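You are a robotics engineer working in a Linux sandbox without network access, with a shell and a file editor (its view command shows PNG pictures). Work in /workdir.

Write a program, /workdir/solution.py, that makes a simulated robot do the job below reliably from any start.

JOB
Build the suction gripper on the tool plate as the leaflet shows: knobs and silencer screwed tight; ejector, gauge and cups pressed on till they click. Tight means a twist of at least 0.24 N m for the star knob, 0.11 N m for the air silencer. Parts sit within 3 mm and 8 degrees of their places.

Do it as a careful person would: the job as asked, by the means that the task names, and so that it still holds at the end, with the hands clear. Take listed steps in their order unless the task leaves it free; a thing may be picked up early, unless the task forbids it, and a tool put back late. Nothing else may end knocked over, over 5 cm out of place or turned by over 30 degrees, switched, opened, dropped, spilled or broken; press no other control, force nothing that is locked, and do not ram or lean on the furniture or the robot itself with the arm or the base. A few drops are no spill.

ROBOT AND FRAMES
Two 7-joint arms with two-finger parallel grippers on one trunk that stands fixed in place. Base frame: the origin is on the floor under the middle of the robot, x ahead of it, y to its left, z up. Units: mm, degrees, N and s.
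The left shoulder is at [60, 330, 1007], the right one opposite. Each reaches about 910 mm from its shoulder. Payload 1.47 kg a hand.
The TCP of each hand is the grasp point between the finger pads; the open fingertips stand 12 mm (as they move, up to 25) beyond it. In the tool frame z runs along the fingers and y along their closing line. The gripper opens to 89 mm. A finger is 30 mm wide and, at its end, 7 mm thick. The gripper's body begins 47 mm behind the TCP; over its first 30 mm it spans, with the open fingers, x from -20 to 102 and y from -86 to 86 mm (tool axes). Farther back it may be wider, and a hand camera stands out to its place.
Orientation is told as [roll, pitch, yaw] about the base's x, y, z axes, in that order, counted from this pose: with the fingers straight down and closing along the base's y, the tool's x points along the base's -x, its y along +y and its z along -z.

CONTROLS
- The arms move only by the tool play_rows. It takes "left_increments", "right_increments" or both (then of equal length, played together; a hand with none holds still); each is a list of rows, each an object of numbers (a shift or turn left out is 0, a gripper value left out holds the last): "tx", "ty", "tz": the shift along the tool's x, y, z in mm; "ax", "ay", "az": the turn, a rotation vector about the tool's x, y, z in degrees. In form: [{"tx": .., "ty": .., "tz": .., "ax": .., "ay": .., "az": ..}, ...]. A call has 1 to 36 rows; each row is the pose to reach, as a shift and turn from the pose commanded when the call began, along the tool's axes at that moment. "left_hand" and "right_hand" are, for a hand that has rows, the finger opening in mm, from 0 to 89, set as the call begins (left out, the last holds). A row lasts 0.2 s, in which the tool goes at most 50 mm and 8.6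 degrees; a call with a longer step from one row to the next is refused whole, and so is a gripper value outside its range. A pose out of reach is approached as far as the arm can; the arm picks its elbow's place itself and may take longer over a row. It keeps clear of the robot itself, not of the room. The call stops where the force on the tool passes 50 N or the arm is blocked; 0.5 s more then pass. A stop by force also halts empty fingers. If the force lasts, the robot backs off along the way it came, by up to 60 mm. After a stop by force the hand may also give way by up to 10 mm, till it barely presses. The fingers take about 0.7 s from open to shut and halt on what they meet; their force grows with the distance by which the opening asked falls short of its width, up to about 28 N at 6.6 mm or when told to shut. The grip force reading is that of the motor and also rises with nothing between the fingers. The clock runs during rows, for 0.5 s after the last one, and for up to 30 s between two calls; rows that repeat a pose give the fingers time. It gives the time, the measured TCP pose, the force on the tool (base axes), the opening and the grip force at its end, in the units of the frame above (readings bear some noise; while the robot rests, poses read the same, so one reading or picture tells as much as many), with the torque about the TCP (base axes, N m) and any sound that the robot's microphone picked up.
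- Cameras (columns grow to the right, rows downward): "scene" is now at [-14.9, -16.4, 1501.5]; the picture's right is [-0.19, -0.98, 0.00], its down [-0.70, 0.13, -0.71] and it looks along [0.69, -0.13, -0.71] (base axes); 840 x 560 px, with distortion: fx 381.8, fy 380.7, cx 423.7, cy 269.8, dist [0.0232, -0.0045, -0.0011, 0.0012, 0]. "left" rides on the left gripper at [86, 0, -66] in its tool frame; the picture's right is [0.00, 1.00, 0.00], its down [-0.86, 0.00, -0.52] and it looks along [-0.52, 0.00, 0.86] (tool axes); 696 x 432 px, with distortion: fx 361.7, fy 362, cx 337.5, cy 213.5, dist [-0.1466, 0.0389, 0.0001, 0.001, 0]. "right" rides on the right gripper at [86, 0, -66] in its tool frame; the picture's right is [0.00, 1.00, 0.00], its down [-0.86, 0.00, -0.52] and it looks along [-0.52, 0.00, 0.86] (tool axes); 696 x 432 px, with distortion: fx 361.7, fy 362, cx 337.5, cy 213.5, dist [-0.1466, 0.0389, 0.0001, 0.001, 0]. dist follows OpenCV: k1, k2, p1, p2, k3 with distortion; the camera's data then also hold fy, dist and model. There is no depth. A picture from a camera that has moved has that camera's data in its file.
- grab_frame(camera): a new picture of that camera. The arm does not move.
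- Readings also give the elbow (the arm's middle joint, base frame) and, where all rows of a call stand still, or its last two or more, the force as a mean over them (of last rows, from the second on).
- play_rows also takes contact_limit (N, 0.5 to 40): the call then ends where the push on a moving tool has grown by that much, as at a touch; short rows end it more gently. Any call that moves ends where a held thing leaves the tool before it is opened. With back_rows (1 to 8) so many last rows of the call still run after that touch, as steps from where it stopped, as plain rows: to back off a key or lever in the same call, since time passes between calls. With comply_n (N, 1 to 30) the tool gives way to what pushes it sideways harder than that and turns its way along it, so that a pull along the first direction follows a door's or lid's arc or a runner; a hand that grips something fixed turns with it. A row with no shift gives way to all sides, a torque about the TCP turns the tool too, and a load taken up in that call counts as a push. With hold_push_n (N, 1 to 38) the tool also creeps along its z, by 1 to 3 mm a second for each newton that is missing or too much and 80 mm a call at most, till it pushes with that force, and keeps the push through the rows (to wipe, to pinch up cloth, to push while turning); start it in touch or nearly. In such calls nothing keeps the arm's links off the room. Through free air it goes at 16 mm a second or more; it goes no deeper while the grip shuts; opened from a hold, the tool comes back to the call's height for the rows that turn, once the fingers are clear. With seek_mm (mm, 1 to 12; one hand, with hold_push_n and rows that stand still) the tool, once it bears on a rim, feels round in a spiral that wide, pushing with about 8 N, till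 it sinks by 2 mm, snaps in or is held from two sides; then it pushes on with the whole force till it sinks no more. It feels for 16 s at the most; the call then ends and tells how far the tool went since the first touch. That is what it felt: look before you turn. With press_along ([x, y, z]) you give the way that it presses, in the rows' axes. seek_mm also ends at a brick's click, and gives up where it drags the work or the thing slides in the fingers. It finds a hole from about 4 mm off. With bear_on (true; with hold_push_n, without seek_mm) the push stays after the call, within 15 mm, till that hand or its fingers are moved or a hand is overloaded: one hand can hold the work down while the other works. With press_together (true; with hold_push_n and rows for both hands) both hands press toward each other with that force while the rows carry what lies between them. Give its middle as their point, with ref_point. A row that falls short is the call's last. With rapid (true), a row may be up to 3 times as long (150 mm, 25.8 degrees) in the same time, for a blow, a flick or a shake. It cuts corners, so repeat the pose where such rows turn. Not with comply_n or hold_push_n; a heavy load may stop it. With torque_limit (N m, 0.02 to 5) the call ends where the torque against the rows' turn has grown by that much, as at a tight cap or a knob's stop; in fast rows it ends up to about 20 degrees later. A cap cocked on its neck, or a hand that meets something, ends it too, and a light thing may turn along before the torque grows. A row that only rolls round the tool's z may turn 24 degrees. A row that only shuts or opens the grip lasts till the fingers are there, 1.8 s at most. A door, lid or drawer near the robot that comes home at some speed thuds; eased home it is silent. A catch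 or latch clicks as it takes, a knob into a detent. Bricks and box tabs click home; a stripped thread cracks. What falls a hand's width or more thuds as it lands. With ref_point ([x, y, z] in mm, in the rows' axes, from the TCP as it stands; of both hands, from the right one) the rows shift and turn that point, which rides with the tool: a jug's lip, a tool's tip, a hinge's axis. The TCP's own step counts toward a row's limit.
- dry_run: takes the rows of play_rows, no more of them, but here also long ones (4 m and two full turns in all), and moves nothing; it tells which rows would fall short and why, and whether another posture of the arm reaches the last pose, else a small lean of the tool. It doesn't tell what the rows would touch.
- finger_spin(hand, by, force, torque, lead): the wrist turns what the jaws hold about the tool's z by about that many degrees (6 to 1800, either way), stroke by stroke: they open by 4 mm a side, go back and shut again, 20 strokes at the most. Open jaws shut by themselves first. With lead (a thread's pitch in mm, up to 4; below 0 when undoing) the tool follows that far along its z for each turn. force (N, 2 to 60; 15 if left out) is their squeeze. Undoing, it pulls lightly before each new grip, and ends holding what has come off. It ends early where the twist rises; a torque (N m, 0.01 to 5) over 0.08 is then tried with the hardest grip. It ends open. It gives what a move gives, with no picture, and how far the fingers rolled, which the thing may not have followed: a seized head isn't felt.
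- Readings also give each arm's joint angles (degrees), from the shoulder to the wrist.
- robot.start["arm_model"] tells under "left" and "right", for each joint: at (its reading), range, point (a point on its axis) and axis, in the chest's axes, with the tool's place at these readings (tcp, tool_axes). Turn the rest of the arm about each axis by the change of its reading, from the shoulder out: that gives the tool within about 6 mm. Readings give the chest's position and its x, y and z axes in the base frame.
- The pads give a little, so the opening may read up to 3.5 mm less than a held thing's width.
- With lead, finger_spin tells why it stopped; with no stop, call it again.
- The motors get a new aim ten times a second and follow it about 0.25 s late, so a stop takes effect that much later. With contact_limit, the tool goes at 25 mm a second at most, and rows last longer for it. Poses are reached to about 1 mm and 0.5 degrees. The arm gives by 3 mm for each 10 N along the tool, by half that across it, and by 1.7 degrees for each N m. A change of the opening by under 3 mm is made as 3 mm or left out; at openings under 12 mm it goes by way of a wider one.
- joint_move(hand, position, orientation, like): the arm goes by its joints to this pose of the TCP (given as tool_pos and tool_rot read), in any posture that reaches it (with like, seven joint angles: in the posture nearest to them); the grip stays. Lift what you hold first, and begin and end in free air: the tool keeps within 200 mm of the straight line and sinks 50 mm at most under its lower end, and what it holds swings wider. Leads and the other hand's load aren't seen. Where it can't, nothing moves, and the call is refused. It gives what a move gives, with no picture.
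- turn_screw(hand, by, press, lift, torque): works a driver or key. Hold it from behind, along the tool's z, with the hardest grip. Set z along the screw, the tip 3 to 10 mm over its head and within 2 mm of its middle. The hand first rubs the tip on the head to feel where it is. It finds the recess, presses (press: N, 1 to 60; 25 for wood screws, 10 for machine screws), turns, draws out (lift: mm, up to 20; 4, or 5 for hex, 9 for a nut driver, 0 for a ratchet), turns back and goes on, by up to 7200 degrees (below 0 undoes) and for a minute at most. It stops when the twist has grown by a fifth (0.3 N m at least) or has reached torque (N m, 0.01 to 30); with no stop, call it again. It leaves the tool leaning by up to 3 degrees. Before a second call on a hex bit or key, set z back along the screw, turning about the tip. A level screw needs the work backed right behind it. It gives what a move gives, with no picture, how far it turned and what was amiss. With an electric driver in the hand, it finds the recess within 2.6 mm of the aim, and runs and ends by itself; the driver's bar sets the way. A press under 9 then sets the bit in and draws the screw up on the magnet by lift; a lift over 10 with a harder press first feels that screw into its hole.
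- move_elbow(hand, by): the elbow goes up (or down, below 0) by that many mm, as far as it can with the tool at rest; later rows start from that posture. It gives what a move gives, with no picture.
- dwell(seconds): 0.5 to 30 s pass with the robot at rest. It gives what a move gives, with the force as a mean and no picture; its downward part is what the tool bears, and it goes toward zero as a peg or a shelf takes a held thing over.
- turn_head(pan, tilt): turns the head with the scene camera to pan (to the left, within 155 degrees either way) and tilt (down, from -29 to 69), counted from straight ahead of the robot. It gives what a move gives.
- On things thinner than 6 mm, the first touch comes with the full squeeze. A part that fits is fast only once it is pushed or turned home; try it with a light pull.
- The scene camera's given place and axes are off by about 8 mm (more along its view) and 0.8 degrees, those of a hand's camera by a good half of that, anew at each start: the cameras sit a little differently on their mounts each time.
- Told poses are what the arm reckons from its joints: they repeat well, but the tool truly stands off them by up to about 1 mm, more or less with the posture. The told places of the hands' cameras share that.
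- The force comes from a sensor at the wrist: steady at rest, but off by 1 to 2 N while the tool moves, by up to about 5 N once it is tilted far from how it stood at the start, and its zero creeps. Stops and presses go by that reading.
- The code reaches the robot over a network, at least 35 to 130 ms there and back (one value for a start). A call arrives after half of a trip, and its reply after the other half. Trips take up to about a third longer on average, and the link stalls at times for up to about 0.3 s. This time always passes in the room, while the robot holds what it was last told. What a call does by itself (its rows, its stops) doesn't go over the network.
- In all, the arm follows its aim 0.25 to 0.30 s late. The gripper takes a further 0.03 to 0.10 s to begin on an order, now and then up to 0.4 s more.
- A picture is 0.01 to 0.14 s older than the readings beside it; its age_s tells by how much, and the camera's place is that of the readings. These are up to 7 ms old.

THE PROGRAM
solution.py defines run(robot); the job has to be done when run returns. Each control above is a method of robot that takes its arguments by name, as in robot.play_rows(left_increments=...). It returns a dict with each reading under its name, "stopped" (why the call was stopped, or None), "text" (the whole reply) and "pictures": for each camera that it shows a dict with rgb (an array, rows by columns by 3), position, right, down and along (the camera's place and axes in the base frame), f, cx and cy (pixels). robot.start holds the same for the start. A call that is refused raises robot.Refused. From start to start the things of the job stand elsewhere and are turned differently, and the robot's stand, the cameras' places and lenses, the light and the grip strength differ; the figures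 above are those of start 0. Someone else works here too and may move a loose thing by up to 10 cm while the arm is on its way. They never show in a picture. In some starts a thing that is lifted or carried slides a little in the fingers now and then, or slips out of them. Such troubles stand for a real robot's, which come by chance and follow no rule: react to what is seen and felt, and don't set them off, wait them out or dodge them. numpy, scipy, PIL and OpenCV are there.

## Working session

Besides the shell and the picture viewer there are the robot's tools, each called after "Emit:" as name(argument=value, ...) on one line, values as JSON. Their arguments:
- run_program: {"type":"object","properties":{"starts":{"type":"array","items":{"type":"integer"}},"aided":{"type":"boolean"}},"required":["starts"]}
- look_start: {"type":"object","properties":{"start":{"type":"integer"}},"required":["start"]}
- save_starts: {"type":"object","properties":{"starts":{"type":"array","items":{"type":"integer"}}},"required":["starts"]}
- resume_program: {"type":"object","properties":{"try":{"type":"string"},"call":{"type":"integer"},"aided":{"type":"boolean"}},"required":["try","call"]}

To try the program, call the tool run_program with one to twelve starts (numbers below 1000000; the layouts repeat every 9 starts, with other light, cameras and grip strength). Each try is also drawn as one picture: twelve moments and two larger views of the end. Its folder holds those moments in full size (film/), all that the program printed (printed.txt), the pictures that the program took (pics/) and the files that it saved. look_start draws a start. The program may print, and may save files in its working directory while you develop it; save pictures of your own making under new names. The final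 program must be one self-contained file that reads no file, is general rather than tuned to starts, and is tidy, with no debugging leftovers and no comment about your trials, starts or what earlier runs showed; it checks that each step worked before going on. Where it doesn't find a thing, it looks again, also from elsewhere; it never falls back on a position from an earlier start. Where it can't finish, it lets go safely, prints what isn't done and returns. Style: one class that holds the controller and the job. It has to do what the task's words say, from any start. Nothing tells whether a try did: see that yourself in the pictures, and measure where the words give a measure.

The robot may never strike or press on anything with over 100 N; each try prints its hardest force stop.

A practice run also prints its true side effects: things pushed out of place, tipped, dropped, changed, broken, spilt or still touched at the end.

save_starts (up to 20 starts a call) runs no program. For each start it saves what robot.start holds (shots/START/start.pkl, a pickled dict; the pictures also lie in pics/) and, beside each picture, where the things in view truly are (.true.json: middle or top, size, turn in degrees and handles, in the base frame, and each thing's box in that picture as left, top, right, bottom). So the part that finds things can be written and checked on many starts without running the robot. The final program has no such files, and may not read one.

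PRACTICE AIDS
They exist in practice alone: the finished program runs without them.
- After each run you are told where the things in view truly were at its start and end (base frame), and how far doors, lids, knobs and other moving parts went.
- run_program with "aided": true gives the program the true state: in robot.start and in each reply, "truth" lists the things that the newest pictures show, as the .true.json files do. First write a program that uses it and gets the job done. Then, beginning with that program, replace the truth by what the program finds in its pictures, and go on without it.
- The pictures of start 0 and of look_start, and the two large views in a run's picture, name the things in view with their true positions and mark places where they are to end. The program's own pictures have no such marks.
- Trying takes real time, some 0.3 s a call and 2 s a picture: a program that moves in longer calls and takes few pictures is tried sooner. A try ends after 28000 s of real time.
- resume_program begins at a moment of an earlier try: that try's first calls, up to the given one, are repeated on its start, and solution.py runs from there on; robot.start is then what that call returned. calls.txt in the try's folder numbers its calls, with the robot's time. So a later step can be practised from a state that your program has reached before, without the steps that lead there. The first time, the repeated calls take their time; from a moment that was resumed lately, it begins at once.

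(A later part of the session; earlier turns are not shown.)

```bash
cd /workdir; cat src/d_plan.py src/e_find.py
```

```text
    # ---------------------------------------------------------------- planning

    @staticmethod
    def reaches(hand, tool):
        """Whether a tool pose lies well within the arm's reach."""
        axis = tool[1][:, 2]
        back = SHOULDER[hand] - (tool[0] - WRIST_BACK * axis)
        along = back @ axis
        return (-105 < SIDE[hand] * wrap(heading_of(tool)) < 60
                and np.hypot(np.linalg.norm(back - along * axis) - WRIST_OFFSET, along) < WRIST_REACH)

    def hand_for(self, point):
        return "left" if point[1] > self.plate[0][1] else "right"

    def within_reach(self, point):
        hand = self.hand_for(point)
        return self.reaches(hand, (point + 20 * UP, lean(bearing(point - SHOULDER[hand]), 60)))

    @staticmethod
    def awkwardness(hand, point, heading):
        return abs(wrap(heading - bearing(point - SHOULDER[hand]))) / 30

    @staticmethod
    def obstacles(things, near):
        """The points on some things round a place, and one far below it."""
        points = cloud(things)
        return np.vstack([points[np.linalg.norm(points[:, :2] - near[:2], axis=1) < 260], near - 500 * UP])

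    def headroom(self, tool, gap, points):
        """The least height of the TCP at which the hand and its load pass well over some points."""
        points = points[np.linalg.norm(points[:, :2] - tool[0][:2], axis=1) < 280]
        bodies = [(tool, low * (1, 0, 1) - high * (0, 1, 0), high) for low, high in hand_boxes(gap)]
        least = self.bench + 100
        if self.load:
            pose, shape = chain(tool, self.load.grip), SKELETONS[self.load.name]
            bodies.append((pose, shape.min(axis=0), shape.max(axis=0)))
            least = self.bench + 20 + tool[0][2] - bottom_of(self.load.name, pose)
        for (origin, axes), low, high in bodies:
            local, down = (points - origin) @ axes, -axes[2] + 1e-9
            first, second = (low - MARGIN - local) / down, (high + MARGIN - local) / down
            enter, leave = np.minimum(first, second).max(axis=1), np.maximum(first, second).min(axis=1)
            least = max(least, tool[0][2] + leave[enter < leave].max(initial=-np.inf))
        return least

    @staticmethod
    def clearance(tool, gap, points):
        """The least distance from the hand to some points."""
        local = ((points - tool[0]) @ tool[1]).astype(np.float32)
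        x, y, z = local[:, 0], np.abs(local[:, 1]), local[:, 2]
        return float(min(np.max([low[0] - x, x - high[0], low[1] - y, y - high[1], low[2] - z, z - high[2]], axis=0).min()
                         for low, high in hand_boxes(gap)))

    @staticmethod
    def part_clearance(name, pose, points):
        """The least distance from a part to some points."""
        local, size = (points - pose[0]) @ pose[1], SKELETONS[name].max(axis=0)
        aside = (np.linalg.norm(local[:, :2], axis=1) - PARTS[name].width / 2 if PARTS[name].round
                 else (np.abs(local[:, :2]) - size[:2]).max(axis=1))
        return float(np.max([aside, -local[:, 2], local[:, 2] - PARTS[name].height], axis=0).min())

    @staticmethod
    def grip_pose(name, pose, heading, tilt):
        """The tool pose that has a standing part just ahead of the fingers' lowest corner."""
        part = PARTS[name]
        rotation = lean(heading, tilt)
        corner = pose[0] + part.low * UP - turn(heading * UP) @ [2, 0, 0]
        return corner - rotation @ [-15, 0, fingertip(part.width)], rotation

    @staticmethod
    def hold(name, poses, rotation, stem, width):
        """The tool pose that has most of a stem between the pads and keeps the hand off the ground
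        in all poses of the part; None if there is none."""
        tip, points = fingertip(width), placed(poses[0], stem)
        middle = points.mean(axis=0)
        spots = box(range(-22, 23, 2), (0,), tip - np.arange(-10, 24, 1.5))
        inside = (points - middle) @ rotation + spots[:, None]
        depth = np.clip(np.minimum(15 - np.abs(inside[..., 0]), tip - inside[..., 2]), 0, 6).mean(axis=1)
        origins = middle - spots @ rotation.T
        corners = np.vstack([box(*(bounds * (1, 0, 1)).T) for bounds in hand_boxes(width)[[0, 4, 5]]])
        corners = placed(inverse(poses[0]), origins[:, None] + corners @ rotation.T)
        free = np.all([placed(pose, corners)[..., 2].min(axis=1) > bottom_of(name, pose) + 1.5 for pose in poses], axis=0)
        if not PARTS[name].round and width == FALLS[name].width:
            free &= corners[..., 2].min(axis=1) > FALLS[name].span[0]
        best = np.argmax(free * (depth - 0.01 * np.linalg.norm(spots - (tip - 12) * UP, axis=1)))
        return (origins[best], rotation) if free[best] and depth[best] > 0.9 else None

    @staticmethod
    def headings(name, pose):
        """The headings at which the fingers close across a part whose axis is plumb."""
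        if not PARTS[name].round:
            return wrap(yaw_of(pose) + np.array([0, 180]))
        return wrap(yaw_of(pose) + 90 + np.arange(14) * 180 / 7) if name == "knob" else np.arange(-180, 180, 10)

    def tilts_for(self, hand, name, place):
        """The tilts of a hand with which it can work a part at its place."""
        swings = (-STROKE / 2, STROKE / 2) if name in THREADS else (0,) if PARTS[name].round else ()
        outward = bearing(place[0] - SHOULDER[hand])
        return [tilt for tilt in PARTS[name].tilts
                if all(self.reaches(hand, self.grip_pose(name, shifted(place, 20 * UP), outward + swing, tilt))
                       for swing in swings)]

    def takings(self, hand, name, pose, place):
        """The ways to take a standing part so that it can be put on its place: (cost, tool, width, poses)."""
        tilts = self.tilts_for(hand, name, place)
        for heading in self.headings(name, pose):
            for tilt in tilts:
                there = self.grip_pose(name, place, heading + yaw_of(place) - yaw_of(pose), tilt)
                if name not in ("ejector", "gauge") or self.reaches(hand, there):
                    yield (abs(tilt - PARTS[name].tilts[0]) / 5, self.grip_pose(name, pose, heading, tilt),
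                           PARTS[name].width, [pose])

    def stems(self, name, pose):
        """The ways to close the fingers across a part's axis: (heading, points between the pads, width)."""
        fall = FALLS[name]
        headings = self.headings(name, pose) if plumb(pose) else wrap(yaw_of(pose) + np.array([-90, 90]))
        return [(heading, box((x,), (0,), np.linspace(*fall.span, 7)), fall.width)
                for x in fall.stems for heading in headings]

    def tippings(self, hand, name, pose):
        """The ways to turn a fallen part upright where it is, or from its head to its side."""
        middle, level = PARTS[name].height / 2 * UP, bottom_of(name, pose)
        for heading, stem, width in self.stems(name, pose):
            if not self.reaches(hand, (pose[0], lean(heading, -5))):
                continue
            axis = lean(heading, 0)[:, 1]
            needed = np.degrees(np.arctan2(np.cross(pose[1][:, 2], UP) @ axis, pose[1][2, 2]))
            for angle in (needed,) if abs(needed) < 135 and name not in ("bush", "spring") else (90, -90):
                poses = [resting(name, turn(share * angle * axis) @ pose[1], middle, placed(pose, middle), level)
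                         for share in np.linspace(0, 1, 7)]
                for mean in (20, 30, 40):
                    tool = self.hold(name, poses, lean(heading, mean - angle / 2), stem, width)
                    if tool:
                        yield abs(mean - 25) / 5, tool, width, poses

    def liftings(self, hand, name, pose):
        """The ways to take a part in any position, only to put it down elsewhere.

        The fingers may also come askew and turn the part square as they shut.
        """
        part, tilts = PARTS[name], (0, 15, 30, 45, 60)
        across = box((0,), np.linspace(-0.3, 0.3, 7) * part.width, (part.height / 2,))
        if standing(pose) and not part.round:
            grips = [(heading, box((0,), (0,), np.linspace(2, part.height, 7)), part.width)
                     for heading in self.headings(name, pose)]
        else:
            grips = self.stems(name, pose) if part.round else []
        if round(tilt_of(pose)) == 90:
            grips += [(yaw_of(pose) + flip, across, part.height) for flip in (0, 180)]
        for skew in (0,) if part.round and plumb(pose) else (0, 20, -20, 40, -40):
            square = about(pose, middle_of(name, pose), skew)
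            for (heading, stem, width), tilt in product(grips, tilts[:4 if name == "arm" else 5]):
                if self.reaches(hand, (pose[0], lean(heading + skew, tilt))):
                    tool = self.hold(name, [square], lean(heading + skew, tilt), stem, width)
                    if tool:
                        yield abs(tilt - 30) / 15 + abs(skew) / 4, tool, min(width + 0.8 * abs(skew), 80), [square]

    def roomiest(self, hand, name, options, points):
        """The best of some ways to take a part among some obstacles; None if the hand reaches none."""
        ranked, best = [], None
        for cost, tool, width, poses in options:
            tools = [chain(pose, chain(inverse(poses[0]), tool)) for pose in poses]
            if all(self.reaches(hand, shifted(each, rise * UP)) for each in tools for rise in (0, 70)):
                cost += self.awkwardness(hand, tool[0], heading_of(tool)) + 8 * sum(
                    apart(tool, old) < 20 and np.linalg.norm(turn_between(old[1], tool[1])) < 25 for old in self.balked)
                ranked += [(cost, tools, width, poses, UP), (cost + 2, tools, width, poses, -tool[1][:, 2])]
        for cost, tools, width, poses, way in sorted(ranked, key=lambda option: option[0]):
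            if best and best.merit >= ROOM - cost:
                break
            shifts = [15 * way, 35 * way, 60 * way, 60 * way + 30 * UP]
            stops = tools[::2] + [shifted(tools[0], shift) for shift in shifts]
            stops += [shifted(tools[-1], rise * UP) for rise in (25, 50) if poses[1:]]
            room = min([self.clearance(stop, width + PLAY, points) for stop in stops]
                       + [self.part_clearance(name, pose, points) + 4
                          for pose in poses[2::2] or [shifted(poses[0], shift) for shift in shifts]])
            merit = min(room, ROOM) + 3 * min(room - 4, 0) - cost
            if best is None or merit > best.merit:
                best = SimpleNamespace(hand=hand, tool=tools[0], width=width, poses=poses, way=way, room=room,
                                       merit=merit)
        return best

    def plan_next(self, name, pose, place, things):
        """The best way to take a standing part for its place, or to tip a fallen one, among some things."""
        middle = middle_of(name, pose)
        hand = self.hand_for(middle)
        options = self.takings(hand, name, pose, place) if standing(pose) else self.tippings(hand, name, pose)
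        plan = self.roomiest(hand, name, options, self.obstacles(things, middle))
        if plan:
            plan.purpose = "take" if standing(pose) else "tip"
        return plan

    def plan_shift(self, thing, place):
        """The best way to take a part that is wanted at a place in order to put it down on a better spot first."""
        middle = middle_of(thing.name, thing.pose)
        hand = self.hand_for(middle)
        plan = self.roomiest(hand, thing.name, self.liftings(hand, thing.name, thing.pose),
                             self.obstacles(self.assembly() + self.stock(but=thing), middle))
        if plan:
            plan.purpose, plan.place, plan.merit = "shift", place, plan.merit - 12
        return plan

    def plan(self, thing, place):
        """What is best done next with a part that is wanted at a place; None if nothing can be."""
        plan = self.plan_next(thing.name, thing.pose, place, self.assembly() + self.stock(but=thing))
        plans = [plan] if plan and plan.room >= 4 else [plan, self.plan_shift(thing, place)]
        return max((plan for plan in plans if plan and plan.room > -6), key=lambda plan: plan.merit, default=None)

    def plan_clearing(self, thing, plan):
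        """The pose on the bare bench to which a part is best shifted; None if there is none."""
        spots = placed(self.plate, SPOTS[self.bare & (SIDE[self.hand] * SPOTS[:, 1] > 0)])
        name, held, middle = thing.name, plan.poses[0], middle_of(thing.name, thing.pose)
        things = self.assembly(STEPS[:3] + self.fitted[3:]) + self.stock(but=thing)
        points, best = cloud(things), SimpleNamespace(merit=-np.inf, pose=None)

        def openness(spot):
            return (min(np.linalg.norm(points[:, :2] - spot[:2], axis=1).min(), 100)
                    - 0.1 * np.linalg.norm((spot - middle)[:2]) - 0.2 * (spot[0] - SHOULDER[self.hand][0]))

        for spot in sorted(spots, key=openness, reverse=True)[:16]:
            near = self.obstacles(things, spot)
            for heading in SIDE[self.hand] * np.array([0, -30, 30, -60, 55, -90]):
                rotation = turn((heading - heading_of(plan.tool)) * UP) @ held[1]
                pose = resting(name, rotation, PARTS[name].height / 2 * UP, spot, self.bench)
                tool = chain(pose, chain(inverse(held), plan.tool))
                if not self.reaches(self.hand, tool) or self.part_clearance(name, pose, near) < 8 or min(
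                        self.clearance(shifted(tool, rise * UP), plan.width + PLAY, near) for rise in (0, 30, 60)) < 5:
                    continue
                following = self.plan_next(name, pose, plan.place, things)
                merit = following.merit if following else -50
                if merit > best.merit:
                    best = SimpleNamespace(merit=merit, pose=pose)
                if merit > ROOM - 4:
                    return pose
        return best.pose

    def plan_place(self, name, grip, place):
        """The pose in which a part that is held with some grip is best put on its place."""
        hand, offset = self.hand, -heading_of(inverse(grip))
        if name in THREADS:
            yaws = [self.first_heading(place) + offset]
        elif name in ("ejector", "gauge", "arm"):
            yaws = [yaw_of(place)] + [yaw_of(place) + 180] * (name == "arm")
        else:
            yaws = np.arange(-180, 180, 10) + offset
        points, options = self.obstacles(self.assembly() + self.stock(), place[0]), []
        for yaw in yaws:
            tool = chain(upright(place[0], yaw), inverse(grip))
            if self.reaches(hand, shifted(tool, 5 * (SHOULDER[hand] - tool[0]) / WRIST_REACH)):
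                room = min(self.clearance(shifted(tool, rise * UP), PARTS[name].width + PLAY, points)
                           for rise in (0, 20, 40))
                options.append((min(room, ROOM) - self.awkwardness(hand, place[0], yaw - offset), yaw))
        if not options:
            raise Trouble(f"the {name} can't be brought to its place")
        return upright(place[0], max(options)[1])

    def first_heading(self, place):
        """The heading at which the working hand begins a screwing stroke."""
        return bearing(place[0] - SHOULDER[self.hand]) + STROKE / 2

    # ---------------------------------------------------------------- finding

    def find_plate(self):
        """Looks for the tool plate, then views it from several sides to measure it and the camera."""
        side = SIDE[self.hand]
        for x, y in ((650, 110), (650, -40), (520, 110), (650, 260), (760, 160), (520, -40)):
            self.go((np.array([x, y * side, 990.0]), lean(-20 * side, 31)), rest=2)
            view = self.look()
            first = self.spot_plate(view)
            if first is None:
                continue
            sightings = [(view, first)]
            for offset, heading, tilt in (((-70, 0, 95), 0, 35), ((-10, 20, 115), -80, 45), ((-90, 0, 115), -25, 15),
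                                          ((-40, 0, 115), -25, 50), ((-40, 50, 140), -40, 35)):
                pose = first.pose[0] + np.multiply(offset, (1, side, 1)), lean(heading * side, tilt)
                if len(sightings) < 5 and self.reaches(self.hand, pose):
                    self.go(pose, rest=2)
                    view = self.look()
                    fit = self.spot_plate(view)
                    sightings += [(view, fit)] * bool(fit)
            if len(sightings) >= 3 and self.calibrate(sightings) < 1:
                return
        raise Impasse("the tool plate was not found")

    def notice(self, view):
        """Brings the list of loose parts, and the map of the bare bench, up to date with a picture."""
        doubtful = []
        for thing in list(self.loose):
            middle = middle_of(thing.name, thing.pose)
            if self.in_frame(view, middle):
                blind = self.blind(view, self.assembly() + self.stock(but=thing), bottom_of(thing.name, thing.pose))
                fit, sight = self.fit_loose(view, thing.name, thing.pose, blind), self.camera(view)[0] - middle
                if self.convincing(thing.name, fit):
                    thing.pose = fit.pose
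                elif fit.seen >= 15 and np.linalg.norm(sight[:2]) < 0.85 * sight[2]:
                    self.forget(thing)
                    doubtful += [thing] * int(fit.support > 0.45)
        for level, names in ((self.bench, set(PARTS)), (self.plate[0][2], self.tumbled)):
            found = self.spot(view, sorted(names & set(self.missing())), level, self.assembly() + self.stock())
            self.loose += [Thing(name, pose) for name, pose in found]
        self.loose += [thing for thing in doubtful if self.missing()[thing.name]
                       and all(apart(thing.pose, pose) > 30 for name, pose in self.stock() if name == thing.name)]
        shades = [self.paint_at(view, "bright", placed(self.plate, SPOTS + aside)) for aside in rings((25, 0))[::6]]
        self.bare |= np.abs(np.array(shades) - 1).max(axis=0) < 0.12

    def forget(self, thing):
        self.loose.remove(thing)
        self.clue = middle_of(thing.name, thing.pose)

    def missing(self):
        """How many parts of each kind are neither put on, nor held, nor seen lying about."""
        held = [self.load.name] if self.load else []
        return (Counter(name for name, _ in STEPS)
                - Counter([name for name, _ in self.fitted + self.stock()] + held))

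    def view_of(self, point, distance):
        """A picture of a point from as straight above as the hand can reach."""
        position, axes = self.mount[self.hand]
        for tilt in (33, 45, 57):
            rotation = lean(bearing(point - SHOULDER[self.hand]), tilt)
            tool = point - rotation @ (position + distance * axes[:, 2]), rotation
            if self.reaches(self.hand, tool):
                break
        self.travel(tool, gap=89, land=False)
        return self.look()

    def survey(self, lookout):
        ahead, outward, up, inward, tilt = lookout
        pose = self.plate[0] + (ahead, outward * SIDE[self.hand], up), lean(-inward * SIDE[self.hand], tilt)
        if self.reaches(self.hand, pose):
            self.travel(pose, gap=89, land=False)
            self.notice(self.look())

    def look_for_missing(self):
        """Looks where a part that is unaccounted for has last been."""
        if self.missing() - self.written_off and self.clue is not None:
            clue = np.r_[self.clue[:2], self.bench]
            self.use(self.hand_for(clue))
            self.notice(self.view_of(clue, 290))

    def take_stock(self):
        """Searches the bench till all parts are accounted for, or there is nowhere left to look from."""
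        self.look_for_missing()
        for lookouts in (NEAR_LOOKOUTS, FAR_LOOKOUTS):
            for hand in sorted(SIDE, key=self.hand.__ne__):
                for lookout in lookouts:
                    if not self.missing() - self.written_off:
                        return
                    self.tumbled |= set(self.missing())
                    self.use(hand)
                    self.survey(lookout)
        self.written_off = self.missing()

    def measure(self, view, place):
        """Where a place on the plate truly is, as a picture shows the plate, ejector and arms round it."""
        model = [(placed(chain(inverse(place), pose), points), paint, role) for name, pose in self.assembly()
                 if name == "plate" or not PARTS[name].round for points, paint, role in MODELS[name]]
        others = [(name, pose) for name, pose in self.assembly()[1:] if PARTS[name].round] + self.stock()
        if self.load:
            others.append((self.load.name, chain(view.tool, self.load.grip)))
        fit = self.fit(view, model, place, (1.5, 1.5, 1, 0, 0, 0.5), self.blind(view, others, self.plate[0][2]), 3)
        trusted = fit.seen >= 40 and fit.support > 0.6 and apart(fit.pose, place) < 1.5
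        return at_height(fit.pose, place[0][2]) if trusted else place

    def locate_arm(self):
        """The pose on the plate of the arm put on last: exactly that of a set of pins if it is seated there."""
        view = self.view_of(placed(self.plate, self.fitted[-1][1][0] * (1, 1, 0) - (60, 0, 0)), 270)
        blind = self.blind(view, self.assembly()[1:-1], self.plate[0][2] + EJECTOR_TOP)
        seats = [spot for name, spot in STEPS[len(self.fitted) - 1:] if name == "arm"]
        fit = max((self.fit(view, MODELS["arm"], chain(self.plate, shifted(seat, rise * UP)), (3, 3, 6, 0, 3, 3), blind)
                   for seat in seats for rise in (0, 12, 24)), key=lambda fit: fit.closeness)
        if fit.support < 0.6:
            self.fitted.pop()
            self.tumbled.add("arm")
            raise Trouble("the arm is not on its pins")
        pose = chain(inverse(self.plate), fit.pose)
        pose = next((seat for seat in seats if apart(seat, pose) < 3 and pose[0][2] < 4 and tilt_of(pose) < 3), pose)
        self.fitted[-1] = ("arm", pose)
        return pose
```

```bash
cd /workdir; cat src/f_carry.py src/g_join.py src/z_run.py
```

```text
    # ---------------------------------------------------------------- taking and bringing

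    def fetch(self, name, place):
        """Finds a part of one kind and picks it up, after standing it up or moving it clear if need be."""
        for _ in range(12):
            if not any(thing.name == name for thing in self.loose):
                self.written_off.pop(name, None)
            self.take_stock()
            plans = [(self.plan(thing, place), thing) for thing in self.loose if thing.name == name]
            plan, thing = max((pair for pair in plans if pair[0]), key=lambda pair: pair[0].merit, default=(None, None))
            if plan is None:
                break
            if self.handle(thing, plan, lambda: self.plan(thing, place)):
                return
        raise Impasse(f"no {name} was found that could be picked up")

    def make_room(self):
        """Moves away the parts that would be hard to get at once the arms are on."""
        self.take_stock()
        for thing in [thing for thing in self.loose if PARTS[thing.name].round and apart(thing.pose, self.plate) < 220]:
            last = max(index for index, (name, _) in enumerate(STEPS) if name == thing.name)
            *things, (_, place) = self.assembly(STEPS[:last + 1])
            later = self.plan_next(thing.name, thing.pose, place, things)
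            if thing in self.loose and not (later and later.room >= 3):
                plan = self.plan_shift(thing, place)
                if plan and plan.room > 0:
                    self.handle(thing, plan, lambda: self.plan_shift(thing, place))
                    self.take_stock()

    def handle(self, thing, plan, replan):
        """Has a close look at a part and carries out the plan for it; tells whether it is now held."""
        self.use(plan.hand)
        try:
            self.travel(shifted(plan.tool, 60 * plan.way + 25 * UP), gap=89, land=False)
            self.notice(self.look())
            fresh = replan() if thing in self.loose else None
            if fresh is None or fresh.hand != self.hand:
                return False
            plan = fresh
            goal = self.plan_clearing(thing, plan) if plan.purpose == "shift" else thing.pose
            held = goal is not None and self.pick_up(thing, plan)
        except OutOfReach:
            held = False
        if not held:
            self.balked.append(plan.tool)
            return False
        if plan.purpose == "tip":
            tool = chain(inverse(plan.poses[0]), self.here)
            self.go(*[shifted(chain(pose, tool), 3 * UP) for pose in plan.poses], rest=0)
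            self.put_down(UP)
            return False
        if plan.purpose == "take":
            self.check_load(self.look())
        if plan.way[2] < 1:
            self.go(shifted(self.here, 60 * plan.way))
        if plan.purpose == "shift":
            self.set_down(goal, UP)
        return plan.purpose == "take"

    def pick_up(self, thing, plan):
        """Approaches a part, looking again on the way, and takes hold of it; tells whether that worked."""
        name, expected = thing.name, thing.pose
        above = shifted(plan.tool, 60 * plan.way)
        self.travel(above, gap=plan.width + PLAY)
        self.settle(shifted(plan.tool, 45 * plan.way))
        self.notice(self.look())
        middle = middle_of(name, expected)
        shift = middle_of(name, thing.pose) - middle
        if thing in self.loose and np.linalg.norm(shift) < 4 and standing(thing.pose) == standing(expected):
            angle = 0 if PARTS[name].round and plumb(expected) else wrap(yaw_of(thing.pose) - yaw_of(expected))
            plan.poses = [shifted(about(pose, middle, angle), shift) for pose in plan.poses]
            self.go(shifted(about(self.here, middle, angle), shift))
            exact = plan.purpose == "take"
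            if self.grasp(name, thing.pose if exact else plan.poses[0], plan.width, plan.way, exact):
                self.forget(thing)
                return True
        self.go(above)
        return False

    def grasp(self, name, pose, width, way, exact):
        """Goes in from 45 mm away and shuts the fingers on a part; backs off if it isn't there."""
        start = self.here
        if not self.feel(-45 * way, limit=6, step=6):
            self.set_gap(0)
            if (width - SQUASH.get(name, 0) - 3.5 if exact else 0.3 * width) < self.gap() < width + 2.5:
                if exact and name == "cup":
                    pose = upright(pose[0], heading_of(self.here))
                grip = chain(inverse(self.tool()), pose)
                grip = (grip[0] * (1, 0, 1), grip[1]) if exact else grip
                self.load = SimpleNamespace(name=name, grip=grip, gap=self.gap(), home=pose, way=way, bias=None)
                return True
            self.set_gap(width + PLAY)
        self.go(start)
        return False

    def check_load(self, view):
        """Measures how the part lies in the fingers; a large one also shows whether it has slid down."""
        load, part = self.load, PARTS[self.load.name]
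        if self.gap() < load.gap - 4:
            raise self.slipped()
        model, pose, blind = MODELS[part.name], chain(view.tool, load.grip), self.blind(view)
        if part.name == "cup":
            model = [(rings((24, 39.5)) * (1, min(1, (self.gap() + 3.6) / 48), 1), "black", "body")]
        swing = 3 if part.name == "knob" else 0 if part.round else 1
        if part.width >= 28:
            fit = max((self.fit(view, model, shifted(pose, -drop * UP), (2, 2, 4, 0, 0, swing), blind, 5)
                       for drop in (0, 5)), key=lambda fit: fit.closeness)
            sag = (pose[0] - fit.pose[0])[2]
            if load.bias is None:
                load.bias = np.clip(sag, -1.5, 1.5)
            elif fit.support > 0.6 and sag - load.bias > 1.8:
                pose = shifted(pose, (load.bias - sag) * UP)
        fit = self.fit(view, model, pose, (2, 2, 0, 0, 0, swing), blind, 5)
        load.grip = chain(inverse(view.tool), fit.pose if fit.support > 0.6 else pose)
        return fit

    def bring(self, place):
        """Carries the held part to just over its place; returns that place as seen from there."""
        part, grip = PARTS[self.load.name], self.load.grip
        over = (part.rim - part.seat + 4) * UP
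        place = self.plan_place(part.name, grip, place)
        goal = shifted(chain(place, inverse(grip)), over + 14 * UP)
        beyond = max(placed(chain(stop, grip), SKELETONS[part.name])[:, 0].max()
                     for stop in [self.here] + self.line(self.here, goal)) - self.plate[0][0] - LEAFLET_AHEAD
        self.travel(*[shifted(self.here, (-beyond, 0, 0))] * int(beyond > 0), goal)
        view = self.look()
        self.check_load(view)
        place = self.measure(view, place)
        self.settle(shifted(chain(place, inverse(self.load.grip)), over + 4 * (part.width < 28) * UP))
        return place

    def let_go(self, way=UP):
        """Opens the fingers a little and draws back."""
        self.clue = chain(self.tool(), self.load.grip)[0] if self.load else self.clue
        self.set_gap(min(self.gap() + SQUASH.get(self.load and self.load.name, 0) + PLAY + 1, 89))
        self.load = None
        self.go(shifted(self.here, 50 * way))

    def put_down(self, way):
        """Lowers the held part till it rests on something, and lets go of it."""
        for reach in (20, 10):
            self.feel(-reach * UP)
        self.let_go(way)

    def set_down(self, pose, way):
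        tool = chain(pose, inverse(self.load.grip))
        self.travel(shifted(tool, 10 * UP + 60 * (way[2] < 1) * way))
        self.go(shifted(tool, 10 * UP))
        self.put_down(way)

    # ---------------------------------------------------------------- joining

    def rise(self, place, grips):
        """How high the load stands over its place; grips tells its pose in each hand that holds it."""
        return float(np.mean([chain(self.tool(hand), grip)[0][2] for hand, grip in grips.items()]) - place[0][2])

    def lower(self, place, grips):
        """Lowers the load till it touches or is a little past its place; returns how high it then stands."""
        shift = -(self.rise(place, grips) + 3) * UP
        self.play({hand: self.line(self.aim[hand], shifted(self.aim[hand], shift), 3) for hand in grips},
                  contact_limit=6)
        return self.rise(place, grips)

    def engage(self, part, place, grips):
        """Lowers the load, trying again a little aside where it lands on a rim.

        It has found its way when it sinks past the rim, or is guided to the same point from two sides.
        """
        starts, landings, depth = dict(self.aim), [], part.rim - part.entry
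        for offset in SEARCH:
            if landings:
                rise = max(5 + self.tool()[0][2] - starts[self.hand][0][2], 0)
                poses = {hand: shifted(starts[hand], offset + rise * UP) for hand in grips}
                self.play({hand: [at_height(self.aim[hand], pose[0][2]), pose, pose] for hand, pose in poses.items()})
            sunk = part.rim - part.seat - self.lower(place, grips)
            guided = depth < 6 and any(apart(self.tool(), old) < 0.8 for old in landings)
            if guided or sunk > min(2, 0.45 * depth):
                return
            landings.append(self.tool())
        raise Trouble(f"the {part.name} did not find its way in")

    def slide_home(self, part, place, grips):
        """Lowers a loose-fitting load all the way, wiggling it under a light push wherever it catches."""
        rise = self.rise(place, grips)
        for attempt in range(1, 7):
            if rise < 1.8:
                return
            starts, swing = dict(self.aim), 0 if part.round else 0.5 + 0.25 * attempt
            self.play({hand: [shifted(about(start, place[0], swing * np.sin(phase / 2)),
                                      (np.cos(phase), np.sin(phase), -5)) for phase in np.linspace(0, 4 * np.pi, 21)]
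                       + [shifted(start, -5 * UP)] * 2 for hand, start in starts.items()})
            before, rise = rise, self.rise(place, grips)
            if before - rise < 1.5:
                self.play({hand: [start] * 2 for hand, start in starts.items()})
                if rise < 8:    # it is home, having slid down in the fingers
                    return
            else:
                rise = self.lower(place, grips)
        raise Trouble(f"the {part.name} did not slide home")

    def push(self, force, zero):
        """One step toward pushing straight down with a force, and with none sideways."""
        error = self.force() - zero - force * UP
        self.go(shifted(self.here, np.clip(error * (0.15, 0.15, 0.7), -4, 4)), rest=2)
        return self.force()[2] - zero[2]

    def press_home(self, part, place, grips, zero):
        """Presses harder and harder till the load clicks; with no click it has to be home and bear a light pull."""
        force = 5.0
        for _ in range(20):
            if self.clicked or force > 30 or self.rise(place, grips) < -6:
                break
            force = self.push(force + 5, zero)
        for _ in range(10):
            if np.linalg.norm(self.force() - zero) < 2.5:
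                break
            self.push(0, zero)
        if not (self.rise(place, grips) < 8 if self.clicked else self.rise(place, grips) < 2 and self.feel(10 * UP)):
            raise Trouble(f"the {part.name} did not click home")

    def screw_home(self, part, place):
        """Turns the held part on its stud, stroke by stroke, till it is tight."""
        thread, tilt = THREADS[part.name], self.tilts_for(self.hand, part.name, place)[0]
        place = at_height(chain(self.tool(), self.load.grip), place[0][2])
        axis, start = place[0], self.grip_pose(part.name, place, self.first_heading(place), tilt)

        def arc(pose, first, last):
            return [about(pose, axis, angle) for angle in np.linspace(first, last, 11)[1:]]

        self.go(shifted(self.here, -3 * UP))
        self.play({self.hand: arc(self.here, 0, -STROKE)}, torque_limit=2 * thread.snug)
        self.load, self.clue, slow, firm = None, axis, 0, 0
        for _ in range(thread.strokes + 15):
            self.strokes += 1
            angle = wrap(heading_of(self.here) - heading_of(start))
            back = self.line(self.here, about(start, axis, angle)) + arc(start, angle, 0)
            self.play({self.hand: [self.here] * 2 + back}, part.width + 10)
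            zero = self.twist(axis)
            self.set_gap(0)
            if self.gap() < part.width - 4:
                raise Trouble(f"the {part.name} is no longer on its stud")
            if not slow:
                if self.play({self.hand: arc(start, 0, -STROKE)}, torque_limit=thread.snug):
                    slow, firm = 2, 0
                continue
            slow -= 1
            for angle in np.arange(thread.step, STROKE, thread.step):
                self.go(about(start, axis, -angle))
                firm += self.twist(axis) - zero >= thread.firm
                if firm >= 4:
                    if self.strokes < 0.7 * thread.strokes:
                        raise Trouble(f"the {part.name} jammed before it was home")
                    return
        raise Trouble(f"the {part.name} did not come tight")

    def regain(self, part, place):
        """Takes hold of a part that was last known at its place; returns that place, or None if it isn't there."""
        if self.clue is None or np.linalg.norm((self.clue - place[0])[:2]) > 40 or not self.missing()[part.name]:
            return None
        self.use("left" if self.tilts_for("left", part.name, place) and place[0][1] > self.plate[0][1] - 60
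                 else "right")
        tilt = self.tilts_for(self.hand, part.name, place)[0]
        grip = chain(inverse(self.grip_pose(part.name, place, 0 if part.round else yaw_of(place), tilt)), place)
        place = self.plan_place(part.name, grip, place)
        pose = shifted(place, (part.entry - part.seat) * UP)
        self.travel(shifted(chain(pose, inverse(grip)), 45 * UP), gap=part.width + PLAY + 4)
        if not self.grasp(part.name, pose, part.width, UP, True):
            return None
        self.load.home = None
        return place

    def put_on(self, name, spot):
        """Fetches a part and fixes it at a spot on the plate."""
        part, self.clicked = PARTS[name], False
        place = self.regain(part, chain(self.plate, spot))
        zero = self.force()
        if place is None:
            self.fetch(name, chain(self.plate, spot))
            place = self.bring(chain(self.plate, spot))
            zero, self.clicked, self.strokes = self.force(), False, 0
            self.engage(part, place, {self.hand: self.load.grip})
        if name in THREADS:
            self.screw_home(part, place)
        elif part.entry > part.seat:
            self.press_home(part, place, {self.hand: self.load.grip}, zero)
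        else:
            self.slide_home(part, place, {self.hand: self.load.grip})
        self.fitted.append((name, spot))
        self.let_go()

    def pass_over(self, start, goal):
        """Takes the arm by its rods with both hands, lifts it and sets it on a set of pins."""
        grips = {}
        try:
            for hand, side in SIDE.items():
                self.hand = hand
                arm = chain(self.plate, start)
                rod = max((chain(arm, upright([x, 0, 30])) for x in (-ROD_X, ROD_X)), key=lambda rod: side * rod[0][1])
                rotation = lean(-25 * side, 30)
                offset = -turn(-25 * side * UP) @ [4, 0, 0] - rotation @ [-15, 0, fingertip(8)]
                self.travel((rod[0] + offset + 55 * UP, rotation), gap=30)
                self.settle((self.measure(self.look(), rod)[0] + offset, rotation))
                grips[hand] = chain(inverse(self.tool()), arm)
            self.play({hand: [self.aim[hand]] * 2 for hand in SIDE}, 0)
            for pose in (at_height(start, 47), at_height(goal, 47), at_height(goal, STUD_TOP + 6)):
                ends = {hand: chain(chain(self.plates[hand], pose), inverse(grips[hand])) for hand in SIDE}
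                if min(self.gap(hand) for hand in SIDE) < 4 or self.play(
                        {hand: self.line(self.aim[hand], end, 12) + [end] * 2 for hand, end in ends.items()}):
                    raise Trouble("the arm was not held by both hands")
            self.engage(PARTS["arm"], chain(self.plate, goal), grips)
            self.fitted[-1] = ("arm", goal)
            self.slide_home(PARTS["arm"], chain(self.plate, goal), grips)
        finally:
            self.play({hand: [self.aim[hand]] * 2 for hand in SIDE}, 30)
            self.play({hand: self.line(self.aim[hand], shifted(self.aim[hand], 90 * UP)) for hand in SIDE})
            self.use("left")

    def put_arm(self, spot):
        """One hand puts an arm on the near pins; both hands take it on to the far ones, or seat it if it hangs."""
        if len(self.fitted) == self.done:
            self.make_room()
            self.put_on("arm", STEPS[2][1])
        for _ in range(3):
            pose = self.locate_arm()
            if pose is spot:
                return
            self.pass_over(pose, spot)
        raise Trouble("the arm is not seated")

    # ---------------------------------------------------------------- the job

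    def prepare(self):
        for self.hand in SIDE:
            self.swing(self.rest_pose(self.hand))
        for hand in ("right", "left"):
            self.use(hand)
            self.find_plate()
            for lookout in NEAR_LOOKOUTS:
                self.survey(lookout)

    def recover(self):
        """Gets the hand free after a step has gone wrong; a part that it still holds goes back where it was."""
        try:
            if self.load and self.load.home:
                self.set_down(self.load.home, self.load.way)
                return
        except Trouble as trouble:
            print(f"Trouble: {trouble}.")
        self.let_go()

    def do_step(self, name, spot):
        for attempt in range(6):
            try:
                if attempt:
                    self.recover()
                if len(self.fitted) == self.done or name == "arm":
                    self.put_arm(spot) if name == "arm" else self.put_on(name, spot)
                return
            except Trouble as trouble:
                print(f"Trouble: {trouble}.")
        raise Impasse(f"the {name} could not be put on")

    def build(self):
        for name, spot in STEPS[self.done:]:
            self.do_step(name, spot)
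            self.done += 1

    def work(self):
        """Does the job, or as much of it as can be done, and leaves both hands clear."""
        try:
            self.prepare()
            self.build()
            print("The suction gripper is built.")
        except (Impasse, Trouble) as trouble:
            left = Counter(name for name, _ in STEPS[self.done:])
            print(f"Stopped: {trouble}. Not put on:", ", ".join(f"{count} x {name}" for name, count in left.items()))
        try:
            if self.done < len(STEPS):
                self.recover()
            self.park()
        except Trouble as trouble:
            print(f"The hand is not back at rest: {trouble}.")


def run(robot):
    GripperBuilder(robot).work()
```

```bash
cd /workdir; cat dev/kin.py dev/t24.py dev/mk.sh dev/odd.sh dev/res.sh dev/x_log.py dev/full.py dev/resume.py; ls runs | tail -20
```

```text
from off import *
M=pickle.load(open('/workdir/shots/0/start.pkl','rb'))['arm_model']
def skew(a): return np.array([[0,-a[2],a[1]],[a[2],0,-a[0]],[-a[1],a[0],0]])
PRE={}
for h in M:
    ax=np.array(M[h]['axis']); ax/=np.linalg.norm(ax,axis=1)[:,None]
    U,_,Vt=np.linalg.svd(np.array(M[h]['tool_axes']).T)
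    PRE[h]=(np.array(M[h]['at']),np.array(M[h]['point']),ax,[skew(a) for a in ax],np.array(M[h]['tcp']),U@Vt,np.array(M[h]['range']))
def fk(h,q):
    at,pt,ax,K,tcp,TR,rng=PRE[h]
    R=np.eye(3); p=np.zeros(3); A=[];P=[]
    for i in range(7):
        A.append(R@ax[i]); P.append(R@pt[i]+p)
        t=np.radians(q[i]-at[i]); Ri=np.eye(3)+np.sin(t)*K[i]+(1-np.cos(t))*K[i]@K[i]
        p=p+R@(pt[i]-Ri@pt[i]); R=R@Ri
    x=R@tcp+p; A=np.array(A); P=np.array(P)
    J=np.vstack([np.cross(A,x-P).T/1000,A.T])
    return (x+[0,0,1007],R@TR),J
def tool_of(st,h):
    return np.array(st[h+'_tool_pos'],float),Rotation.from_euler('xyz',st[h+'_tool_rot'],degrees=True).as_matrix()@np.diag([-1.,1,-1])
def rv(R):
    v=np.array([R[2,1]-R[1,2],R[0,2]-R[2,0],R[1,0]-R[0,1]])/2; s=np.linalg.norm(v)
    return v*(np.arctan2(s,(np.trace(R)-1)/2)/s if s>1e-9 else 1)
def track(h,q,path,W=np.ones(7),lam=0.01,sub=2,null=None,lim=True):
    """returns joints after each pose, and the worst shortfall"""
    q=np.array(q,float); out=[]; rng=PRE[h][6]; prev=fk(h,q)[0]
    for pose in path:
        d=rv(pose[1]@prev[1].T)
        for k in range(1,sub+1):
            tp=prev[0]+(pose[0]-prev[0])*k/sub; tR=Rotation.from_rotvec(d*k/sub).as_matrix()@prev[1]
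            for it in range(12):
                (p,R),J=fk(h,q); e=np.r_[(tp-p)/1000,rv(tR@R.T)]
                if np.linalg.norm(e[:3])<2e-4 and np.linalg.norm(e[3:])<1e-3 and it: break
                JW=J*W; Ji=JW.T@np.linalg.inv(JW@J.T+lam**2*np.eye(6))
                dq=Ji@e
                if null is not None and it==0: dq=dq+(np.eye(7)-Ji@J)@null(q)
                q=q+np.degrees(dq)*min(1,0.3/max(np.abs(dq).max(),1e-9))
                if lim: q=np.clip(q,rng[:,0],rng[:,1])
        out.append(q.copy()); prev=pose
        if np.linalg.norm(e[:3])>3e-3 or np.linalg.norm(e[3:])>0.03: return out,False
    return out,True
def moves(run):
    H=pickle.load(open('/workdir/runs/'+run+'/hist.pkl','rb')); last=None
    for n,k,kw,r in H:
        if k=='play_rows' and last is not None and not r['stopped'] and 'out of reach' not in r['text']:
            for h in('left','right'):
                rows=kw.get(h+'_increments')
                if rows: yield n,h,last[h+'_joint angles'],[(np.array([x['tx'],x['ty'],x['tz']]),turn([x['ax'],x['ay'],x['az']])) for x in rows],r[h+'_joint angles']
        if k!='dry_run': last=r
from kin import *
D=[]
for run in ('028_start5','028_start7'):
    for n,h,q0,rows,q1 in moves(run):
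        if np.abs(np.array(q1)-q0).max()>25:
            p0=fk(h,q0)[0]; D.append((n,h,q0,[chain(p0,r) for r in rows],q1))
D=D[::3]; print(len(D))
def ev(**k):
    E=np.array([np.array(track(h,q0,path,**k)[0][-1])-q1 for n,h,q0,path,q1 in D]); m=np.abs(E).max(axis=1)
    print({a:b for a,b in k.items() if a!='null'},'median %.1f p75 %.1f p90 %.1f >40: %d'%(*np.percentile(m,[50,75,90]),(m>40).sum())); return E
E=ev(); 
for (n,h,q0,path,q1),e in list(zip(D,E))[:25]: print(n,h,len(path),np.round(q0).astype(int),np.round(q1).astype(int),np.round(e).astype(int))
ev(sub=1); ev(lam=0.05)
cd /workdir; cat src/[a-z]_*.py > /tmp/s.py; python3 dev/lint.py /tmp/s.py
if [ "$1" = clean ]; then cp /tmp/s.py solution.py; else cat src/[a-y]_*.py dev/x_log.py dev/$1.py > solution.py; fi
# unusual lines in the logs of a run
for d in /workdir/runs/$1_start*; do echo "--- $d"; grep -vE "== cp|STEP| measure #[0-9]+ \[[^F]*$| load #| cal |heard: snap|  pick | lower | press | screw |arm at \(-?70.0 0.0 0.0|SLID calls [24] " $d/log.txt | awk '$2>60 || $1!~/^[0-9]/ || /SWING|!/' | cut -c1-${2:-210}; done
# usage: res.sh RUN call  -> builds a solution that resumes there
cd /workdir
cat > dev/resume.py <<F
def run(robot):
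    j=X(robot,('$1',$2)); j.prepare=lambda:None
    try:
        j.work(); j.log('END real %.0f'%(time.time()-j.t0))
    except Exception: print(traceback.format_exc())
    finally: j.save()
F
sed -i 's/; j.prepare=lambda:None/; X.prepare=lambda s:None/' dev/resume.py
sh dev/mk.sh resume; grep -E "^ *$2 .*== cp" runs/$1/log.txt

import pickle,os,time,traceback,builtins,copy,sys
def print(*a,**k):
    builtins.print(*a,**k)
    with open('log.txt','a') as f: builtins.print(*a,file=f)
np.set_printoptions(precision=1,suppress=True,linewidth=200)
class Thing(SimpleNamespace):
    def __init__(s,name=None,pose=None): s.name=name; s.pose=pose
    __eq__=object.__eq__; __hash__=object.__hash__
class Proxy:
    def __init__(s,r): s.r=r; s.n=0; s.start=r.start; s.Refused=r.Refused; s.last={}; s.hist=[]
    def __getattr__(s,k):
        f=getattr(s.r,k)
        def g(**kw):
            s.n+=1; r=f(**kw)
            if k!='dry_run': s.last=r
            if k!='grab_frame': s.hist.append((s.n,k,kw,{a:b for a,b in r.items() if a not in('pictures','truth')}))
            return r
        return g
def fp(p): return '(%.1f %.1f %.1f y%.0f t%.0f)'%(*p[0],yaw_of(p),tilt_of(p))
class X(GripperBuilder):
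    shots=[]; VERB=1; CP={}
    def __init__(self,robot,resume=None):
        super().__init__(Proxy(robot)); self.t0=time.time()
        if resume:
            d=pickle.load(open('/workdir/runs/'+resume[0]+'/cp.pkl','rb'))[resume[1]]; d=pickle.loads(d); self.robot.n=d.pop('n'); self.__dict__.update(d); self.t0=time.time()
            self.loose=[Thing(*t) for t in self.loose]
            self.fitted=[next((s for s in STEPS if s[0]==n and np.allclose(s[1][0],p[0])),(n,p)) for n,p in self.fitted]
    def log(self,*a):
        line=' '.join(str(x) for x in ('%4d %5.0f'%(self.robot.n,self.state['t']),)+a)
        with open('log.txt','a') as f: f.write(line+'\n')
    def cp(self,tag):
        d={k:v for k,v in self.__dict__.items() if k not in('robot',)}; d['n']=self.robot.n; d['loose']=self.stock()
        d['state']={k:v for k,v in self.state.items() if k!='pictures'}
        self.CP[self.robot.n]=pickle.dumps(d); self.log('== cp',tag,'real %.0f cpu %.0f'%(time.time()-self.t0,time.process_time()))
    def truth(self,name=None):
        T=self.robot.last.get('truth') or []
        if isinstance(T,dict): T=T.get('things',T)
        return [t for t in T if name is None or name in t['name']]
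    def look(self):
        v=super().look(); shot=self.robot.last['pictures'][self.hand]
        rec={k:x for k,x in shot.items() if k!='rgb'}
        rec.update(jpg=cv2.imencode('.jpg',shot['rgb'][:,:,::-1],[1,95,cv2.IMWRITE_JPEG_SAMPLING_FACTOR,cv2.IMWRITE_JPEG_SAMPLING_FACTOR_444])[1],cam=self.hand,tool=v.tool,gap=v.gap,mount=dict(self.mount),n=self.robot.n,plates=dict(self.plates),load=copy.deepcopy(self.load),fitted=list(self.fitted),loose=self.stock(),tumbled=set(self.tumbled),truth=self.truth(),by=sys._getframe(1).f_code.co_name)
        v.idx=len(self.shots); self.shots.append(rec); return v
    def save(self):
        pickle.dump(self.shots,open('shots.pkl','wb')); pickle.dump(self.CP,open('cp.pkl','wb')); pickle.dump(self.robot.hist,open('hist.pkl','wb'))
    def play(self,paths,gap=None,**o):
        try: r=super().play(paths,gap,**o)
        finally:
            extra=[x[:160] for x in self.state['text'].split('\n') if not x.startswith(('t:','left_','right_','chest','head','left joints','right joints')) and 'as much as was asked' not in x and 'torque grew' not in x and x.strip() and 'truth' not in x[:8] and 'stops so far' not in x]
            if extra: self.log('   !',extra,self.tool()[0],'by',sys._getframe(2).f_code.co_name,sys._getframe(3).f_code.co_name)
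        return r
    def swing(self,pose):
        a=np.round(self.state[self.hand+'_joint angles']).astype(int); p=self.here[0]
        try: return super().swing(pose)
        finally: self.log('   SWING',self.hand,a,np.round(self.state[self.hand+'_joint angles']).astype(int),p,self.tool()[0],self.state['stopped'],'by',sys._getframe(3).f_code.co_name)
    def feel(self,shift,limit=4.0,step=3.0):
        a=self.here; r=super().feel(shift,limit,step)
        if r: self.log('     felt after %.1f of %.1f'%(np.linalg.norm(self.tool()[0]-a[0]),np.linalg.norm(shift)),'F',self.force())
        return r
    def lower(self,place,grips):
        r=super().lower(place,grips)
        self.log('     lower',*[chain(self.tool(h),g)[0]-place[0] for h,g in grips.items()],'F',self.force(),'gap',self.gap()); return r
    def slide_home(self,part,place,grips):
        n=self.robot.n
        try: return super().slide_home(part,place,grips)
        finally:
            if self.robot.n>n: self.log('     SLID calls',self.robot.n-n,'rise %.1f'%self.rise(place,grips))
    def calibrate(self,s):
        r=super().calibrate(s); self.log('cal',self.hand,len(s),'%.2f'%r,fp(self.plate)); return r
    def notice(self,view):
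        old={id(t):(t,t.pose) for t in self.loose}; t0=time.process_time(); r=super().notice(view); new={id(t):t for t in self.loose}
        f=lambda s,t,p:'%s%s%s%s'%(s,t.name,middle_of(t.name,p).round().astype(int)[:2+int(p[0][2]>780)],'' if standing(p) else 't%.0f'%tilt_of(p))
        ch=[f('+',t,t.pose) for k,t in new.items() if k not in old]+[f('-',t,p) for k,(t,p) in old.items() if k not in new]
        dt=time.process_time()-t0
        if ch or dt>3: self.log('  notice #%d %.1fs'%(view.idx,dt),*ch,'missing',dict(self.missing()) if self.done or len(self.plates)>1 else '')
        return r
    def pick_up(self,thing,plan):
        self.log('  pick' if plan.purpose=='take' else '  '+plan.purpose.upper(),thing.name,fp(thing.pose),plan.hand,'hd %.0f tilt %.0f room %.1f'%(wrap(heading_of(plan.tool)),np.degrees(np.arctan2(plan.tool[1][2,0],-plan.tool[1][2,2])),plan.room),'slant'*int(plan.way[2]<.99),'#%d'%(len(self.shots)-1))
        r=super().pick_up(thing,plan)
        if not r: self.log('  PICK FAILED',self.state['stopped'],self.gap())
        return r
    def grasp(self,*a):
        r=super().grasp(*a)
        if not r or not a[-1]: self.log('   grasp',r,'gap',self.gap())
        return r
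    def set_down(self,pose,way):
        self.log('   set down',fp(pose)); return super().set_down(pose,way)
    def check_load(self,view):
        L=self.load; g=chain(view.tool,L.grip); r=super().check_load(view); q=chain(view.tool,L.grip)
        T=[t for t in self.truth(L.name) if np.linalg.norm(np.array(t['centre'][:2])-q[0][:2])<25]
        tr=''.join(' true %s tilt %s'%(np.array(t['centre'])-q[0]-UP*(37.5 if L.name=='arm' else PARTS[L.name].height/2),t['tilt']) for t in T)
        self.log('   load #%d'%view.idx,q[0]-g[0],'bias %.1f sup %.2f/%d gap %.1f'%(L.bias or 0,r.support,r.seen,self.gap()),tr); return r
    def measure(self,view,place):
        r=super().measure(view,place); self.log('   measure #%d'%view.idx,r[0]-place[0],'%.1f'%wrap(yaw_of(r)-yaw_of(place)),'FAILED'*(r is place),'hd %.0f'%wrap(heading_of(view.tool))); return r
    def locate_arm(self):
        r=super().locate_arm(); self.log('   arm at',fp(r),'#%d'%(len(self.shots)-1),self.lf); return r
    def fit(self,view,model,guess,*a,**k):
        r=super().fit(view,model,guess,*a,**k)
        if sys._getframe(2).f_code.co_name=='locate_arm' or sys._getframe(1).f_code.co_name=='locate_arm':
            if getattr(self,'lfi',None)!=view.idx or r.closeness>self.lfc: self.lfi=view.idx; self.lfc=r.closeness; self.lf=fp(chain(inverse(self.plate),r.pose))+' %.2f'%r.support
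        return r
    def press_home(self,part,place,grips,zero):
        self.fs=[]; self.pg=(place,grips)
        try: return super().press_home(part,place,grips,zero)
        finally: self.log('   press',' '.join(self.fs),'rise %.1f'%self.rise(place,grips))
    def push(self,force,zero):
        r=super().push(force,zero)
        if force: self.fs.append('%.0f/%.1f'%(r,self.rise(*self.pg)))
        return r
    def twist(self,p):
        r=super().twist(p); self.tw.append('%.2f'%r); return r
    def screw_home(self,part,place):
        self.tw=[]
        try: return super().screw_home(part,place)
        finally: self.log('   screw',self.strokes,' '.join(self.tw[-10:]))
    def regain(self,part,place):
        n=self.robot.n; r=super().regain(part,place)
        if self.robot.n>n: self.log('   REGAIN',r is not None)
        return r
    def do_step(self,name,spot):
        self.cp(self.done); self.log('STEP',self.done,name,spot[0]); return super().do_step(name,spot)
def run(robot):
    j=X(robot)
    try:
        j.work(); j.log('END real %.0f cpu %.0f'%(time.time()-j.t0,time.process_time()))
    except Exception: print(traceback.format_exc())
    finally: j.save()
def run(robot):
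    j=X(robot,('020_start0',5))
    try:
        j.build(); j.log('DONE real %.0f'%(time.time()-j.t0))
    except Exception: traceback.print_exc(file=__import__('sys').stdout)
    finally: j.save()
024_start4
024_start5
025_start0
025_start1
025_start2
025_start4
026_start0
026_start1
026_start2
026_start3
026_start4
026_start5
027_start3
028_start1
028_start2
028_start3
028_start5
028_start6
028_start7
028_start8
```

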